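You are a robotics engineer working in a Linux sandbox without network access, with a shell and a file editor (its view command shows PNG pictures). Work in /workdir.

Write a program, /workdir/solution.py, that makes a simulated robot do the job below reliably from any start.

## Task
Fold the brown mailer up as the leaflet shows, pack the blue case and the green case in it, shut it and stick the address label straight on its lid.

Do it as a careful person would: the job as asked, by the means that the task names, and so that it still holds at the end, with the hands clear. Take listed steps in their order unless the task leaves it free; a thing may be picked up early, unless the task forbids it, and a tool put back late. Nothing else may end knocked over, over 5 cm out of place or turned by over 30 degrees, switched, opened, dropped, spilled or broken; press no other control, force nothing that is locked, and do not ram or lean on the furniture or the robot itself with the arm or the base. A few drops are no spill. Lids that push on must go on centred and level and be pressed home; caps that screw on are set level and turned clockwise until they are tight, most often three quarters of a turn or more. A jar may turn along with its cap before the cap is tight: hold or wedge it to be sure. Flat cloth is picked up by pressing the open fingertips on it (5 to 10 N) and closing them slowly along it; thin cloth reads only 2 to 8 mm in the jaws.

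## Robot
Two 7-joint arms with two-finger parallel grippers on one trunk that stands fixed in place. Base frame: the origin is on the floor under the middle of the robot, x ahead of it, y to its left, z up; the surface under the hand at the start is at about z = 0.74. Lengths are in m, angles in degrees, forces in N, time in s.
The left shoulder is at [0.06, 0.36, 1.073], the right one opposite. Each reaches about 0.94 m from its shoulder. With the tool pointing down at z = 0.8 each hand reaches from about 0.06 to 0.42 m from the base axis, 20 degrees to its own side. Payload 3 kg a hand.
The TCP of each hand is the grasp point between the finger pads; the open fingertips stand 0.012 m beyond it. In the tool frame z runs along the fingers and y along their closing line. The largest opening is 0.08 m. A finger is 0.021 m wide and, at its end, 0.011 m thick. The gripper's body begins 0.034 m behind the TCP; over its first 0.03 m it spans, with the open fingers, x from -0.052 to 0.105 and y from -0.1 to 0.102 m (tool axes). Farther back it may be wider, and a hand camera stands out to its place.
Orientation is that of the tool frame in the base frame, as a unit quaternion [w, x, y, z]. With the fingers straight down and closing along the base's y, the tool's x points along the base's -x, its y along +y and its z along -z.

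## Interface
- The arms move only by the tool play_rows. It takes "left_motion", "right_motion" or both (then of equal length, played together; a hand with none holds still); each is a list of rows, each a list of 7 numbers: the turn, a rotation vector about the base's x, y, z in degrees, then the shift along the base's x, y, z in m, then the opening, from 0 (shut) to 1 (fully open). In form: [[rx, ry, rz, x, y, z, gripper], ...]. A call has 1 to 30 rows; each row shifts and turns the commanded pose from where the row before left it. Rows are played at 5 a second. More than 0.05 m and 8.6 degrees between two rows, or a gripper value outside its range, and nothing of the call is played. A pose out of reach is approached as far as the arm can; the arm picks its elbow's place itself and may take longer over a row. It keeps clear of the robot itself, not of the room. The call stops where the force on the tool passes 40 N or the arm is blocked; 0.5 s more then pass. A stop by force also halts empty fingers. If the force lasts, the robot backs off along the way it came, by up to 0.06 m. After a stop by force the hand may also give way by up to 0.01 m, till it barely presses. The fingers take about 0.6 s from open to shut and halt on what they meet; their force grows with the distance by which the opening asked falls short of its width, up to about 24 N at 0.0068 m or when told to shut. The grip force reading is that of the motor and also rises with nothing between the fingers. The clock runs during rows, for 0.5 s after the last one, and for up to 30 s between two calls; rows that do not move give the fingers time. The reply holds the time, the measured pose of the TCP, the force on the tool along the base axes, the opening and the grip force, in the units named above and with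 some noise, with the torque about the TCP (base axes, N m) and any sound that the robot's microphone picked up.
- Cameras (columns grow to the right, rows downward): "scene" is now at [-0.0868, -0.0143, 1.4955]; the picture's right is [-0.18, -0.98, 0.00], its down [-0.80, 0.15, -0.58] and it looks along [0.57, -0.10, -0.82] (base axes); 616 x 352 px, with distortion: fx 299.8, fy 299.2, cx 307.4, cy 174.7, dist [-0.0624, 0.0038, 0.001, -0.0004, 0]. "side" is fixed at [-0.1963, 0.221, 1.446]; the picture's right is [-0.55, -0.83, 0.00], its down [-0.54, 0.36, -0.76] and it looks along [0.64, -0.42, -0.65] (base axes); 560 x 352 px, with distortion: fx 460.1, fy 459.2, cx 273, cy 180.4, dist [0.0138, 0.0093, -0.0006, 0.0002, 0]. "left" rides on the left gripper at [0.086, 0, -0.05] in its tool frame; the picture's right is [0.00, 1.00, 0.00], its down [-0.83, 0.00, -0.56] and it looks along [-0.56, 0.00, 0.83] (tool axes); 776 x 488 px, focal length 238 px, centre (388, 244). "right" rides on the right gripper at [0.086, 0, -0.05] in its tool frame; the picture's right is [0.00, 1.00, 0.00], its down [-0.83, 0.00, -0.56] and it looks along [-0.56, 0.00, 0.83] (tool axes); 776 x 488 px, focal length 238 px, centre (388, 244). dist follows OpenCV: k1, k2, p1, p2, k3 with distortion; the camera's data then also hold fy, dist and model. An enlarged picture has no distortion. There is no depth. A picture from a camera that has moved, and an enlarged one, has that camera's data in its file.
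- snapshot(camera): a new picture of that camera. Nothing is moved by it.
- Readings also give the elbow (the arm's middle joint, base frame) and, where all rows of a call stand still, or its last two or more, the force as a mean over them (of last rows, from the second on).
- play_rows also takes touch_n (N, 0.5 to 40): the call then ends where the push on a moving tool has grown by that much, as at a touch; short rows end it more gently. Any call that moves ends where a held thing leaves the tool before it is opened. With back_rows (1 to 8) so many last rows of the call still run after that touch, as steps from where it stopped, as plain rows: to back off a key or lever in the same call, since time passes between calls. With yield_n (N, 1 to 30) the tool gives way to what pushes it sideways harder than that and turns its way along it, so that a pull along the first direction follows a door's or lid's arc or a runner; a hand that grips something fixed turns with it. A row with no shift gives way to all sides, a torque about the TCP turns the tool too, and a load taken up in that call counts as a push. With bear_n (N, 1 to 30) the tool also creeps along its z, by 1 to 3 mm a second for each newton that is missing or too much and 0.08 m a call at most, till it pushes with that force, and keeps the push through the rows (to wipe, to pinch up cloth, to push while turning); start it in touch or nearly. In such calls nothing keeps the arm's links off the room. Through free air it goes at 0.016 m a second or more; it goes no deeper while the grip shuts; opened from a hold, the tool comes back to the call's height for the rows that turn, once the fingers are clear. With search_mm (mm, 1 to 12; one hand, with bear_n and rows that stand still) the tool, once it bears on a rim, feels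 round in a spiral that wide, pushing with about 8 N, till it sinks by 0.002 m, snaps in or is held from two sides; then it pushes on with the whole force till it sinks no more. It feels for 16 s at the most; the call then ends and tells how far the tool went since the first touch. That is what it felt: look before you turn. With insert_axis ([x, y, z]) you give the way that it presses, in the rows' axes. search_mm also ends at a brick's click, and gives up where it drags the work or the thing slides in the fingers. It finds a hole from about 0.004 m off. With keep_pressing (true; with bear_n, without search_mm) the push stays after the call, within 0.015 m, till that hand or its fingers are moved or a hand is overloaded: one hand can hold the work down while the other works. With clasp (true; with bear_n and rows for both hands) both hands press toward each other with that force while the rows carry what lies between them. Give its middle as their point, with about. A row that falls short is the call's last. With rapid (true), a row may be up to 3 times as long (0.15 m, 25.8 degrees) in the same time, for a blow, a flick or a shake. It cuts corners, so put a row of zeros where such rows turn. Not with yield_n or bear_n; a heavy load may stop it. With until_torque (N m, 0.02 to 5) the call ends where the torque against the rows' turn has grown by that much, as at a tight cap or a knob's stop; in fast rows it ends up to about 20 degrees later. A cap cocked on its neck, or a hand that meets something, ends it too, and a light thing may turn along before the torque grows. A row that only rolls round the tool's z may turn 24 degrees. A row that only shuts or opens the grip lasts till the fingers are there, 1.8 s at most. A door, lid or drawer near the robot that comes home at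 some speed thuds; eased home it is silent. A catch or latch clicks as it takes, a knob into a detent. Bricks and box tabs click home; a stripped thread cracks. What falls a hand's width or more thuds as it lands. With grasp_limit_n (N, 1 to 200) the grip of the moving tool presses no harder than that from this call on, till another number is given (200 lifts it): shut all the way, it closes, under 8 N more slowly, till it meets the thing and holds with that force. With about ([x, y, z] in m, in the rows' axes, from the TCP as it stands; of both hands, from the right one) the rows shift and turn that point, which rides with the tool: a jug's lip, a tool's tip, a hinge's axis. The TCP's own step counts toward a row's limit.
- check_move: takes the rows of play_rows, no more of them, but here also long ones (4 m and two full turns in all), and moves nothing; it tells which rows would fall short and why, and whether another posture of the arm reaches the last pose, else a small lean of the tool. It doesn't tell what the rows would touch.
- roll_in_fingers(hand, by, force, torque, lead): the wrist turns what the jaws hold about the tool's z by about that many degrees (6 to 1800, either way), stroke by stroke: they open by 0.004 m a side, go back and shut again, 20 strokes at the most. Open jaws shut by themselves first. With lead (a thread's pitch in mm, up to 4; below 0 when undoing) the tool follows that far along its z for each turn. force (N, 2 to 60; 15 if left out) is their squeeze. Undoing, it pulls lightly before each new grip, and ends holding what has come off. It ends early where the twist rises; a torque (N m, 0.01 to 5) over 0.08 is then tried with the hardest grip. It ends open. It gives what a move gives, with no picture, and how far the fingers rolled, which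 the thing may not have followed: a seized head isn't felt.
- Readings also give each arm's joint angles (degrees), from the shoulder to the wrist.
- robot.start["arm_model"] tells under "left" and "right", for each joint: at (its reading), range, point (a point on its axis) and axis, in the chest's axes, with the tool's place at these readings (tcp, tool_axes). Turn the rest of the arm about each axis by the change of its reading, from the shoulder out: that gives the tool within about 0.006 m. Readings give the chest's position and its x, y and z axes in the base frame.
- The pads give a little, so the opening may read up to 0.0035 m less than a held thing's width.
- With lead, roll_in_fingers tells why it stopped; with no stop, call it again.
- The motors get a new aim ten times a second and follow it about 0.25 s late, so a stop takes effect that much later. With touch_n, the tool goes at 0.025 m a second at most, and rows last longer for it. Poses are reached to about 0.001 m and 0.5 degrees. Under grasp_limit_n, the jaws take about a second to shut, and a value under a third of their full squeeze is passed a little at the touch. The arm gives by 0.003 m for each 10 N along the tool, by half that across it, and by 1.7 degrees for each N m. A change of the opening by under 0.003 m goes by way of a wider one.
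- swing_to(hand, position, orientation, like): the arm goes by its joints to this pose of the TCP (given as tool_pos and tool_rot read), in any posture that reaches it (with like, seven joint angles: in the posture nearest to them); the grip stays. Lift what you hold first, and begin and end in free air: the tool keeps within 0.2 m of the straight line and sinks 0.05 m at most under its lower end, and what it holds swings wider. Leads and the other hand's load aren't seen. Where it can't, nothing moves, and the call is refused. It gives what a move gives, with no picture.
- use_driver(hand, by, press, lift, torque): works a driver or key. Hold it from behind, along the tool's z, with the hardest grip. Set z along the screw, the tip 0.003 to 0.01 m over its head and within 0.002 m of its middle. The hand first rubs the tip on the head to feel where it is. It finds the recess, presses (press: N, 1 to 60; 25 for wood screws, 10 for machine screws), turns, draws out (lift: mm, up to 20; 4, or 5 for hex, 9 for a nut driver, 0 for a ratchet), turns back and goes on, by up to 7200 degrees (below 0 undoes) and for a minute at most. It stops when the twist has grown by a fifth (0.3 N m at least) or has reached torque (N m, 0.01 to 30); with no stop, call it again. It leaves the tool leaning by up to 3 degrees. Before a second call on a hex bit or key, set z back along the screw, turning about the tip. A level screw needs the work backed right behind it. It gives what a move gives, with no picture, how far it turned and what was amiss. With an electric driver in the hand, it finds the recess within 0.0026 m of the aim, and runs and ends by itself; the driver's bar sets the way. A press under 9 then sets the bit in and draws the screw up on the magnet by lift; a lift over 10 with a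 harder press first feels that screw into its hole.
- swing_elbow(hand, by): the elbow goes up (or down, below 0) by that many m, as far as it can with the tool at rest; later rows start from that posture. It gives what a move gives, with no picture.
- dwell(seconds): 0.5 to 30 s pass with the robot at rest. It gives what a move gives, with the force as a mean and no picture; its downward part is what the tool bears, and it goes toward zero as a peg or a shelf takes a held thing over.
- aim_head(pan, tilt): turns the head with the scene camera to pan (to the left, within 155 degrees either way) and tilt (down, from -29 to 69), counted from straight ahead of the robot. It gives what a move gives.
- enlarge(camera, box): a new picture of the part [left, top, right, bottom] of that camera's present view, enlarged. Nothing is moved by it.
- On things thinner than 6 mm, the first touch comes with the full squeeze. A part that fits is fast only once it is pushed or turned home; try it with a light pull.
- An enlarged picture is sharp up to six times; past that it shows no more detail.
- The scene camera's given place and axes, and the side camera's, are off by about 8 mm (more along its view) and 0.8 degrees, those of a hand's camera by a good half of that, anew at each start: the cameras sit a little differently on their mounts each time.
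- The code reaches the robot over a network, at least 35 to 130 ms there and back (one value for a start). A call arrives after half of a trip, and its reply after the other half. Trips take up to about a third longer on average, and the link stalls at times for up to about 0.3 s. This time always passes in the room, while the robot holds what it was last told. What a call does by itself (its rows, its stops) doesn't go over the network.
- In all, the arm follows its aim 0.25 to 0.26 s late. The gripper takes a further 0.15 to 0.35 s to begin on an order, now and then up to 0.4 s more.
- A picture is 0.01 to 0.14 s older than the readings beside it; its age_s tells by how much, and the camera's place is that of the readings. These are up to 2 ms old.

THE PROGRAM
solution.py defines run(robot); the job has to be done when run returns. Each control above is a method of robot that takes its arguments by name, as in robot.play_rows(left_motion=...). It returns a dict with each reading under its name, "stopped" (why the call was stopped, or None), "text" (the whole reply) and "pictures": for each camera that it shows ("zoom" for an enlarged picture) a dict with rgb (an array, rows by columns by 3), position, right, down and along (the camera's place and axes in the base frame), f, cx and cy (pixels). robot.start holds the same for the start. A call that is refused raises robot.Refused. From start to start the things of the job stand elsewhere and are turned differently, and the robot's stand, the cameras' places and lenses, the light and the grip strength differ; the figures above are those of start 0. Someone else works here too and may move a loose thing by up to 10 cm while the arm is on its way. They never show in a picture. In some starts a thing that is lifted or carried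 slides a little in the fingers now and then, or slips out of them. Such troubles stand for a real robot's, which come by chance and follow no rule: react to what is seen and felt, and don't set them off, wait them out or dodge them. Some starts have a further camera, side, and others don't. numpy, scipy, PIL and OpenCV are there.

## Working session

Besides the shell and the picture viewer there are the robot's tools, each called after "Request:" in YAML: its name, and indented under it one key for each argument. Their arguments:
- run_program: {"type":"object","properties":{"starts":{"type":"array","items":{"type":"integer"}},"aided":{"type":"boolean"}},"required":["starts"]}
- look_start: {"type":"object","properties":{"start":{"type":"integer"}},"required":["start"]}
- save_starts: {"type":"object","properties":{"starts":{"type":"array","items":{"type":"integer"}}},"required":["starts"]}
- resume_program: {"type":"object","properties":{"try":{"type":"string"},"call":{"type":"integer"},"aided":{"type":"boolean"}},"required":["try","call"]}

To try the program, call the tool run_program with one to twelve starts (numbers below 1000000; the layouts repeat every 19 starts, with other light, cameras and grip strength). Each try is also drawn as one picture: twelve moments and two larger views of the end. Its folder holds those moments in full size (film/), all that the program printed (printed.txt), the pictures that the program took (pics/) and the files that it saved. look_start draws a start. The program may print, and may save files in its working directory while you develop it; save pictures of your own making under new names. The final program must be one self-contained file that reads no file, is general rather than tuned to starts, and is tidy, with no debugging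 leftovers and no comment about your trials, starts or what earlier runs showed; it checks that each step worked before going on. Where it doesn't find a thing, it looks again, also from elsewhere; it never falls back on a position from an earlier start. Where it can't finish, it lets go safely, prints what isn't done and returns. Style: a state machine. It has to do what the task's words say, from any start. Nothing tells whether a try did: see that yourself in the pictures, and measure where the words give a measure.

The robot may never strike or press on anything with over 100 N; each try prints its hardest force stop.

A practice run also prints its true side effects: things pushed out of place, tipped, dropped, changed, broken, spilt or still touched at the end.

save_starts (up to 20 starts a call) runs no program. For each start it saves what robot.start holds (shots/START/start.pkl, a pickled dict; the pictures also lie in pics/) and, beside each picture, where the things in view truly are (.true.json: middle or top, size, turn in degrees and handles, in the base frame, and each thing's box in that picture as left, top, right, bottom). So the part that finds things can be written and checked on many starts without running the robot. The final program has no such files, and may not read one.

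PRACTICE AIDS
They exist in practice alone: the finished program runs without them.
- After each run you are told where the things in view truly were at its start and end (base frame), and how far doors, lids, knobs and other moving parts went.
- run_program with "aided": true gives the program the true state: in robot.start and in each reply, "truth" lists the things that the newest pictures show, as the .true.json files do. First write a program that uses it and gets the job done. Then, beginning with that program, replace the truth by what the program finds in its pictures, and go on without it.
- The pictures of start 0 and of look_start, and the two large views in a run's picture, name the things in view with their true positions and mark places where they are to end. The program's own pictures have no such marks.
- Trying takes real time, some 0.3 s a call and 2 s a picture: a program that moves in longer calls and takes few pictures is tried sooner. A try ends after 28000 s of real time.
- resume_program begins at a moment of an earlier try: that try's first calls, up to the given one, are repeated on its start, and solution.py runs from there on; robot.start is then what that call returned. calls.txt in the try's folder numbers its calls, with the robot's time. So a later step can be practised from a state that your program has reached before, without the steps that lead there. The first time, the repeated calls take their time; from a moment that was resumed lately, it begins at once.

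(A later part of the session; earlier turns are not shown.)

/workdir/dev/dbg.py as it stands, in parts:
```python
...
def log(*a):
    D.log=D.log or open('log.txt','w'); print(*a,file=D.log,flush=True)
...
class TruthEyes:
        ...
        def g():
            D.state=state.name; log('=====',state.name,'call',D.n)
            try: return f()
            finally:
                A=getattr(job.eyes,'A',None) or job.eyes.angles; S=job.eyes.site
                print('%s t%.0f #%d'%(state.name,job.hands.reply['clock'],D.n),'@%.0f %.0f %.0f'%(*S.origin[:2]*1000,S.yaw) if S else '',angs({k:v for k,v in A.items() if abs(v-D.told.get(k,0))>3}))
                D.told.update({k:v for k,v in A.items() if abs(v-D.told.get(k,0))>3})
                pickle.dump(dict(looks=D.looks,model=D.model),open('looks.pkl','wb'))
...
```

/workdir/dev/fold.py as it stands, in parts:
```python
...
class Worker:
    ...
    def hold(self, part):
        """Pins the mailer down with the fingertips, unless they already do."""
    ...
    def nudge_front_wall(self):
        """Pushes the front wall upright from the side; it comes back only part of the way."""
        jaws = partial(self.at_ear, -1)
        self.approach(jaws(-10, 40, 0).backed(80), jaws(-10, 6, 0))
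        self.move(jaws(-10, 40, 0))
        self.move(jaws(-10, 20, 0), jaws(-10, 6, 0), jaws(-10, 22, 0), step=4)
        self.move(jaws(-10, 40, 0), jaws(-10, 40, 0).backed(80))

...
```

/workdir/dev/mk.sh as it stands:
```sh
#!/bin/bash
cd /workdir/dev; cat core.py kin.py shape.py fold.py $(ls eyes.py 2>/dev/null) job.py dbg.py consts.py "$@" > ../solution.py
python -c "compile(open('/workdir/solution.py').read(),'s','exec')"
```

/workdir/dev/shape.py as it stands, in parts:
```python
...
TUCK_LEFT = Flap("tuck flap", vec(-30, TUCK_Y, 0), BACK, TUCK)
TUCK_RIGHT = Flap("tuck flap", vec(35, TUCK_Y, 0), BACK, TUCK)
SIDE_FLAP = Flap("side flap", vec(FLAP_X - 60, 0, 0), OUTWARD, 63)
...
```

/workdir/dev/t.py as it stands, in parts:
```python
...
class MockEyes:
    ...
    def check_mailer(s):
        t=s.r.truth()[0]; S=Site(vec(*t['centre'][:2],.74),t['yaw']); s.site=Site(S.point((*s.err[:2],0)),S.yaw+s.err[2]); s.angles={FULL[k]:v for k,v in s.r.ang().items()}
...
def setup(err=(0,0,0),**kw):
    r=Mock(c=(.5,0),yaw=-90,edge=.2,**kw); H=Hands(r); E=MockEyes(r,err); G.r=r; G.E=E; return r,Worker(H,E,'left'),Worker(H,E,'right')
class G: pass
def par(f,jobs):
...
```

```bash
cd /workdir/dev; sed -i 's/jaws(-10, 6, 0)/jaws(-10, 8, 0)/g' fold.py; ./mk.sh e41.py; sed -n 54,90p stub.py | cut -c1-260; time python stub.py "[4,6]" 2>&1 | cut -c1-200 | tail -50
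```

```text
    def __init__(s,r,h):
        T=things(G.k); g=lambda n:[Site(vec(*t['c'][:2],TABLE),t['yaw']) for t in T if t['name']==n]
        s.site=g('brown mailer')[0]; s.cases=dict(zip(CASES,g('case'))); s.label=g('address label')[0]; G.E=s; s.n=0
        s.angles=type('A',(),{'__getitem__':lambda _,k:(95 if 'expect' in caller() or 'raise_side' in caller() else 30 if k=='tuck flap' else 0)})()
    def check_mailer(s): s.n+=1
    def slopes(s): return 84,92
    def survey(s): return *LAYOUTS[G.k][:2],s.label
    def find_case(s,c): G.c=c; return s.cases[c]
    def check_packed(s,c): pass
    def find_label(s): return s.label
    def find_stuck_label(s): return Site(s.site.point((19,0,0)),s.site.yaw)
_drag=drag
def drag(hands,eyes,places,shift,by):
    _drag(hands,eyes,places,shift,by); m=eyes.site.point(MIDDLE)+shift*.73; yaw=eyes.site.yaw+by*.73; eyes.site=Site(m-Site(m*0,yaw).point(MIDDLE),yaw)
_park=Worker.park_case
def park(s,place,o): _park(s,place,o); G.E.cases[G.c]=place
Worker.park_case=park
_sw=Hands.swing
def sw(s,hand,*path):
    try: return _sw(s,hand,*path)
    except Trouble:
        a=s.arms[hand]; o=HANDS[hand=='left']; P=a.postures(list(path)); G.v.append('   NOWAY %s %s now %s'%(hand,[p.p.round(3) for p in path],np.degrees(s.joints(hand)).round())+''.join('\n      %.1f %s gap %.0f wall %.0f'%(c,np.degrees(q).round(),a.gap(q,s.a
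Hands.swing=sw
def one(k):
    G.k=k; G.v=[]; r=R(k); o=io.StringIO()
    with contextlib.redirect_stdout(o):
        try:
            job=Job(r)
            def told(st,f):
                def g(): G.state=st.name; return f()
                return g
            job.steps={k:told(k,f) for k,f in job.steps.items()}; job.run()
        except KeyboardInterrupt: print('NOWAY',G.state,G.v[-1])
        except Exception: traceback.print_exc(file=o)
    if V: return '\n'.join([str(k)]+G.v)
    return '%d t%.0f looks %d %s  %s'%(k,r.t,G.E.n,o.getvalue().strip()[:600].replace('The mailer is folded, packed, shut and labelled.','ok'),'; '.join('%s %.0f'%(' '.join(a),abs(v) if a[3] in('q4','bigswing') else v) for a,v in r.notes.items()))
with mp.Pool(2) as p:
4 t776 looks 59 ok  TUCK_FLA l hold q4 167; FRONT_WA l rise q4 167; FRONT_WA l drag q4 169; RIGHT_WA r nudge_front_wall q4 166; RIGHT_WA r rise q4 166; RIGHT_WA r roll_side q4 166; LEFT_EAR r rise q4 
6 t769 looks 59 ok  
real	0m54.368s
user	1m44.290s
sys	0m0.379s
```

```bash
cd /workdir/dev; cat > t2.py <<'E'
exec(open('/workdir/dev/t.py').read())
def f(kind):
    def do(name,g,*a,**k): out=g(*a,**k); G.E.check_mailer(); r.log(name); return out
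    if kind=='a':
        r,L,R=setup(sets=dict(fw=78,bw=74,lid=4,rfe=-8,lfe=-8,rbe=-6,lbe=-6))
        L.hold('flap'); do('ear',R.fold_ear,-1); do('ear',R.fold_ear,1); do('raise',R.raise_flap,SIDE_FLAP,4,False); do('hold',L.hold_back_wall); do('nudge',R.nudge_front_wall); do('roll',R.roll_side); do('nudge',R.nudge_front_wall); do('letgo',L.let_go)
    if kind=='b':
        r,L,R=setup(sets=dict(fw=36))
        L.hold('flap'); do('tuck',R.raise_flap,TUCK_LEFT,7,False)
        r,L,R=setup(sets=dict(fw=36))
        L.hold('lid'); do('tuck',R.raise_flap,TUCK_RIGHT,7,True)
par(f,eval(sys.argv[1]))
E
time python t2.py "[('a',),('b',)]" | cut -c1-330
```

```text
('a',)
ear        t=25 fw=77(86) bw=72 lid=4 rfe=89(158) rbe=-6(0) lfe=-8(0) lbe=-6(0) | at -0.3 0.4 z0.1 yaw-0.1 tilt0  | Lfin-lwt:12 Rfin-rfe:4 Rpad-rfe:4 Rpad-fw:6
ear        t=37 fw=77 bw=72(83) lid=3 rfe=89 rbe=90(158) lfe=-8 lbe=-6 | at 0.1 0.8 z0.0 yaw0.0 tilt0  | Lfin-lwt:13 Rfin-rbe:3 Rpad-rbe:7 Rbod-rw:2 Rpad-bw:9
raise      t=60 fw=77 bw=72 lid=3 rfe=89 rbe=90 rwt=-0(14) riw=36(79) lfe=-8 lbe=-6 | at 0.1 1.1 z0.0 yaw0.0 tilt0  | Lfin-lwt:12 Rfin-table:2 Rfin-riw:5
hold       t=69 fw=77 bw=90 lid=3 rfe=89 rbe=90 riw=36 lfe=-8 low=2 | at -0.3 -5.2 z2.6 yaw0.1 tilt2  | Lfin-lwt:11 Lbod-lbe:3 Lfin-lbe:1 Lpad-bw:16 Lpad-lbe:8
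nudge      t=77 fw=78(88) bw=90 lid=3 rfe=89 rbe=90 riw=36 lfe=-8 low=2 | at -0.2 -4.9 z2.6 yaw0.1 tilt2  | Lpad-bw:10 Lbod-lbe:3 Lpad-lbe:3 Rfin-fw:2
TROUBLE the right hand was stopped: force
x          t=89 fw=77 bw=90 lid=4 rfe=89 rbe=90 row=57(72) rwt=42 riw=65 rw=3 lfe=-8 | at -0.2 7.7 z0.5 yaw0.2 tilt0  | Lpad-bw:7 Lbod-lbe:21 Lpad-lbe:3 Rfin-riw:2 Rblo-rw:36
('b',)
tuck       t=33 fw=36 tuck=36(83) | at -2.4 0.6 z0.0 yaw-0.4 tilt0  | Lfin-lwt:12 Rfin-table:2 Rfin-tuck:9
tuck       t=33 fw=35 tuck=9(33) | at -2.0 2.5 z0.1 yaw-0.9 tilt0  | Lfin-lid:8 Rfin-table:3 Rpad-tuck:8
real	0m42.971s
user	1m21.230s
sys	0m0.228s
```

```bash
cd /workdir; ls; ls dev; wc -l dev/*.py; cat dev/mk.sh
```

```text
dev
pics
runs
shots
solution.py
start0
c1.py
clear.py
consts.py
core.py
dbg.py
e32.py
e40.py
e41.py
fold.py
g.py
job.py
kin.py
lay.py
lib.py
m.py
mk.sh
mock.py
mont.py
old
ortho.py
p
pipe.py
pr.sh
shape.py
smoke.py
stub.py
t.py
t1.py
t2.py
    12 dev/c1.py
    29 dev/clear.py
     2 dev/consts.py
   240 dev/core.py
   111 dev/dbg.py
    42 dev/e32.py
    60 dev/e40.py
    23 dev/e41.py
   519 dev/fold.py
     8 dev/g.py
   296 dev/job.py
   117 dev/kin.py
    15 dev/lay.py
    90 dev/lib.py
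     7 dev/m.py
   179 dev/mock.py
    16 dev/mont.py
    20 dev/ortho.py
    72 dev/pipe.py
    41 dev/shape.py
    15 dev/smoke.py
    91 dev/stub.py
    45 dev/t.py
    19 dev/t1.py
    12 dev/t2.py
  2081 total
#!/bin/bash
cd /workdir/dev; cat core.py kin.py shape.py fold.py $(ls eyes.py 2>/dev/null) job.py dbg.py consts.py "$@" > ../solution.py
python -c "compile(open('/workdir/solution.py').read(),'s','exec')"
```

```bash
cd /workdir/dev; cat core.py shape.py
```

```text
import re
from dataclasses import dataclass
from enum import Enum
from functools import partial

import cv2
import numpy as np
from scipy.optimize import least_squares
from scipy.spatial.transform import Rotation

MM = 1e-3
UP = np.array([0.0, 0.0, 1.0])
HANDS = ("left", "right")
TABLE = 0.74
FULL_OPENING = 80.0
TIP = 12.0      # mm from the TCP to the fingertips
GIVE = 0.3      # mm by which the arm gives for each newton along the tool
FINGER = 11.0   # mm, thickness of a fingertip


class Trouble(Exception):
    """A step did not go as it should."""


# ---------------------------------------------------------------- geometry

def vec(*values):
    return np.array(values, float)


def unit(v):
    return np.asarray(v, float) / np.linalg.norm(v)


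def cos(degrees):
    return np.cos(np.radians(degrees))


def sin(degrees):
    return np.sin(np.radians(degrees))


def wrap(degrees, period=360):
    return (degrees + period / 2) % period - period / 2


def turn(axis, degrees):
    return Rotation.from_rotvec(unit(axis) * degrees, degrees=True).as_matrix()


def turn_between(start, end):
    return Rotation.from_matrix(end @ start.T).as_rotvec(degrees=True)


@dataclass
class Pose:
    """A hand: its TCP (m), its axes and its opening (mm)."""
    p: np.ndarray
    R: np.ndarray
    width: float

    def shifted(self, by):
        return Pose(self.p + by, self.R, self.width)

    def raised(self, mm):
        return self.shifted(UP * mm * MM)

    def backed(self, mm):
        return self.shifted(-self.R[:, 2] * mm * MM)

    def opened(self, width):
        return Pose(self.p, self.R, width)

    def turned(self, axis, degrees, about):
        R = turn(axis, degrees)
        return Pose(about + R @ (self.p - about), R @ self.R, self.width)


@dataclass
class Site:
    """Axes on the table, in mm. With side = -1, x is mirrored, so one path serves both ends of the mailer."""
    origin: np.ndarray
    yaw: float
    side: int = 1

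    def facing(self, side):
        return Site(self.origin, self.yaw, side)

    def vector(self, v):
        return turn(UP, self.yaw) @ (np.asarray(v, float) * [self.side, 1, 1])

    def point(self, at):
        return self.origin + self.vector(at) * MM

    def components(self, v):
        return (turn(UP, self.yaw).T @ v) * [self.side, 1, 1]

    def local(self, p):
        return self.components(p - self.origin) / MM

    def grip(self, at, along, camera, width, toward=None, by=0.0):
        """The pose with the fingers along `along` and the fingertips' middle at `at`.

        With `toward`, it is the point `by` mm to that side on the closing line that lies at `at`.
        """
        z = unit(self.vector(along))
        y = unit(np.cross(z, self.vector(camera)))
        p = self.point(at) - z * TIP * MM
        if toward is not None:
            p = p - y * np.sign(y @ self.vector(toward)) * by * MM
        return Pose(p, np.column_stack([np.cross(y, z), y, z]), width)


DOWN, FRONT, BACK, INWARD, OUTWARD = vec(0, 0, -1), vec(0, -1, 0), vec(0, 1, 0), vec(-1, 0, 0), vec(1, 0, 0)


def leaning(toward, degrees):
    """The fingers' direction for a hand that leans over to that side."""
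    return DOWN * cos(degrees) - unit(toward) * sin(degrees)


# ---------------------------------------------------------------- motion

class Hands:
    """Plays paths of poses and keeps track of what each hand was last told."""

    def __init__(self, robot):
        self.robot = robot
        self.reply = robot.start if "left_tool_pos" in robot.start else robot.dwell(seconds=0.5)
        self.aim = {hand: self.measured(hand) for hand in HANDS}
        self.arms = {hand: Arm(hand, robot.start["arm_model"][hand], self.reply) for hand in HANDS}
        self.heard = ""

    def measured(self, hand):
        w, x, y, z = self.reply[hand + "_tool_rot"]
        return Pose(np.array(self.reply[hand + "_tool_pos"]), Rotation.from_quat([x, y, z, w]).as_matrix(),
                    self.width(hand))

    def width(self, hand):
        return float(np.clip(self.reply[hand + "_gripper_width"] / MM, 0, FULL_OPENING))

    def force(self, hand):
        return np.array(self.reply[hand + "_force"])

    def torque(self, hand):
        return np.array(self.reply[hand + "_ft_torque"])

    def joints(self, hand):
        return np.radians(self.reply[hand + "_joint angles"])

    def take_over(self, hand):
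        self.aim[hand] = self.measured(hand).opened(self.aim[hand].width)

    def steps(self, paths, step, swing):
        """Cuts the hands' paths into equally many steps of at most `step` mm and `swing` degrees."""
        poses = {hand: [self.aim[hand]] for hand in paths}
        for goals in zip(*paths.values()):
            legs = [(done, done[-1], goal, turn_between(done[-1].R, goal.R)) for done, goal in zip(poses.values(), goals)]
            size = max(max(np.linalg.norm(goal.p - last.p) / MM / step, np.linalg.norm(spin) / swing) for _, last, goal, spin in legs)
            count = max(1, int(np.ceil(size - 1e-6)))
            for done, last, goal, spin in legs:
                done += [Pose(last.p + (goal.p - last.p) * part, Rotation.from_rotvec(spin * part, degrees=True).as_matrix() @ last.R, goal.width)
                         for part in np.arange(1, count + 1) / count]
        return poses

    def play(self, paths, step=45, swing=8, rest=0, patience=4, **options):
        """Plays the hands' paths together. Returns why they were stopped, or None.

        Card that shifts in the fingers stops a call as if it had been dropped; `patience` is how often to go on then.
        """
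        poses = {hand: path + path[-1:] * rest for hand, path in self.steps(paths, step, swing).items()}
        for first in range(0, len(next(iter(poses.values()))) - 1, 30):
            parts = {hand: path[first:first + 31] for hand, path in poses.items()}
            rows = {hand + "_motion": [np.r_[turn_between(a.R, b.R), b.p - a.p, np.clip(b.width / FULL_OPENING, 0, 1)].tolist()
                                       for a, b in zip(part, part[1:])] for hand, part in parts.items()}
            self.reply = self.robot.play_rows(**rows, **options)
            self.heard += self.reply["text"]
            for hand, part in parts.items():
                self.aim[hand] = part[-1].shifted(self.aim[hand].p - part[0].p)
            stopped = self.reply["stopped"]
            if stopped or "out of reach" in self.reply["text"]:
                for hand in HANDS:
                    self.take_over(hand)
                row = re.search(r"in row (\d+)", stopped or "")
                if row and "left the tool" in stopped and patience:
                    return self.play({hand: path[first + int(row[1]):] for hand, path in poses.items()}, patience=patience - 1, **options)
                return stopped or "out of reach"
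            for hand in paths if "bear_n" in options else ():
                aim = self.aim[hand]
                axis = vec(*options.get("insert_axis", aim.R[:, 2]))
                crept = (self.measured(hand).p - aim.p - GIVE * MM * self.force(hand)) @ axis
                self.aim[hand] = aim.shifted(axis * crept)
        return None

    def move_both(self, paths, **options):
        """Plays paths that have to run to their end."""
        stopped = self.play(paths, **options)
        if stopped:
            raise Trouble(f"the {' and '.join(paths)} hand was stopped: {stopped}")

    def move(self, hand, *path, **options):
        self.move_both({hand: path}, **options)

    def swing(self, hand, pose, *later):
        """Goes to a pose by the joints, into a posture from which the hand can go straight on through the later poses."""
        arm, other = self.arms[hand], HANDS[hand == "left"]
        outward, now = vec(0, 1 if hand == "left" else -1, 0), self.joints(hand)
        room = min(-3, arm.wall_gap(now) - 5), min(35, arm.gap(now, self.arms[other], self.joints(other)) - 5)

        def clear(way, gap=room[1]):
            return way is not None and all(arm.wall_gap(q) > room[0] and arm.gap(q, self.arms[other], self.joints(other)) > gap for q in way)

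        for _, posture in arm.postures([pose, *later]):
            for aside in (0, 0.07, -0.07, 0.14, -0.14, 0.21):
                goal = pose.shifted(outward * aside)
                level = Pose(goal.p, self.aim[hand].R, self.aim[hand].width)
                last_leg = arm.follow(posture, [goal])
                if not clear(last_leg, 0):
                    continue
                if not clear(np.linspace(now, last_leg[-1], 12)):
                    first_leg = arm.follow(now, [level])
                    if not clear(first_leg, 0) or not clear(np.linspace(first_leg[-1], last_leg[-1], 12)):
                        continue
                    self.move(hand, level)
                    now = self.joints(hand)
                if self.swing_to(hand, goal, last_leg[-1]):
                    return self.move(hand, pose) if aside else None
        raise Trouble(f"the {hand} hand finds no way to its place")

    def swing_to(self, hand, pose, angles):
        x, y, z, w = Rotation.from_matrix(pose.R).as_quat()
        try:
            self.reply = self.robot.swing_to(hand=hand, position=pose.p.tolist(), orientation=[w, x, y, z], like=np.degrees(angles).tolist())
        except self.robot.Refused:
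            return False
        self.aim[hand] = pose.opened(self.aim[hand].width)
        if self.reply["stopped"]:
            self.take_over(hand)
            raise Trouble(f"the {hand} hand was stopped: {self.reply['stopped']}")
        return True


# ---------------------------------------------------------------- the mailer (mm; x along the base, y toward the lid)

CARD = 3.0
HINGE_Z = CARD / 2
WALL_Y = 45.6        # front and back creases
WALL = 58.0          # height of the walls
RIM_Z = WALL + CARD
EAR_X = 80.0
SIDE_X = 83.2        # creases of the outer side walls
FLAP_X = 204.5       # ends of the side flaps
LID = 87.6
WING_X = 72.0
TUCK_Y = WALL_Y + WALL + LID
TUCK = 50.8
MIDDLE = (0, 30, 0)  # the flat blank needs least room when it turns about this point

LABEL_X = 19.0       # the label's place on the lid
LABEL_THIRD = 22.0   # the label bends at its thirds
FEEDER_Z = 75.0


@dataclass
class Flap:
    """A flap of the flat blank: a point of its crease, where it points and its length."""
    name: str
    crease: np.ndarray
    outward: np.ndarray
    length: float

    def at(self, out, up):
        return self.crease + self.outward * out + UP * up


FRONT_WALL = Flap("front wall", vec(60, -WALL_Y, 0), FRONT, WALL)
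TUCK_FLAP = Flap("tuck flap", vec(8, TUCK_Y, 0), BACK, TUCK)
TUCK_LEFT = Flap("tuck flap", vec(-30, TUCK_Y, 0), BACK, TUCK)
TUCK_RIGHT = Flap("tuck flap", vec(35, TUCK_Y, 0), BACK, TUCK)
SIDE_FLAP = Flap("side flap", vec(FLAP_X - 60, 0, 0), OUTWARD, 63)
CASES = ("blue", "green")
```

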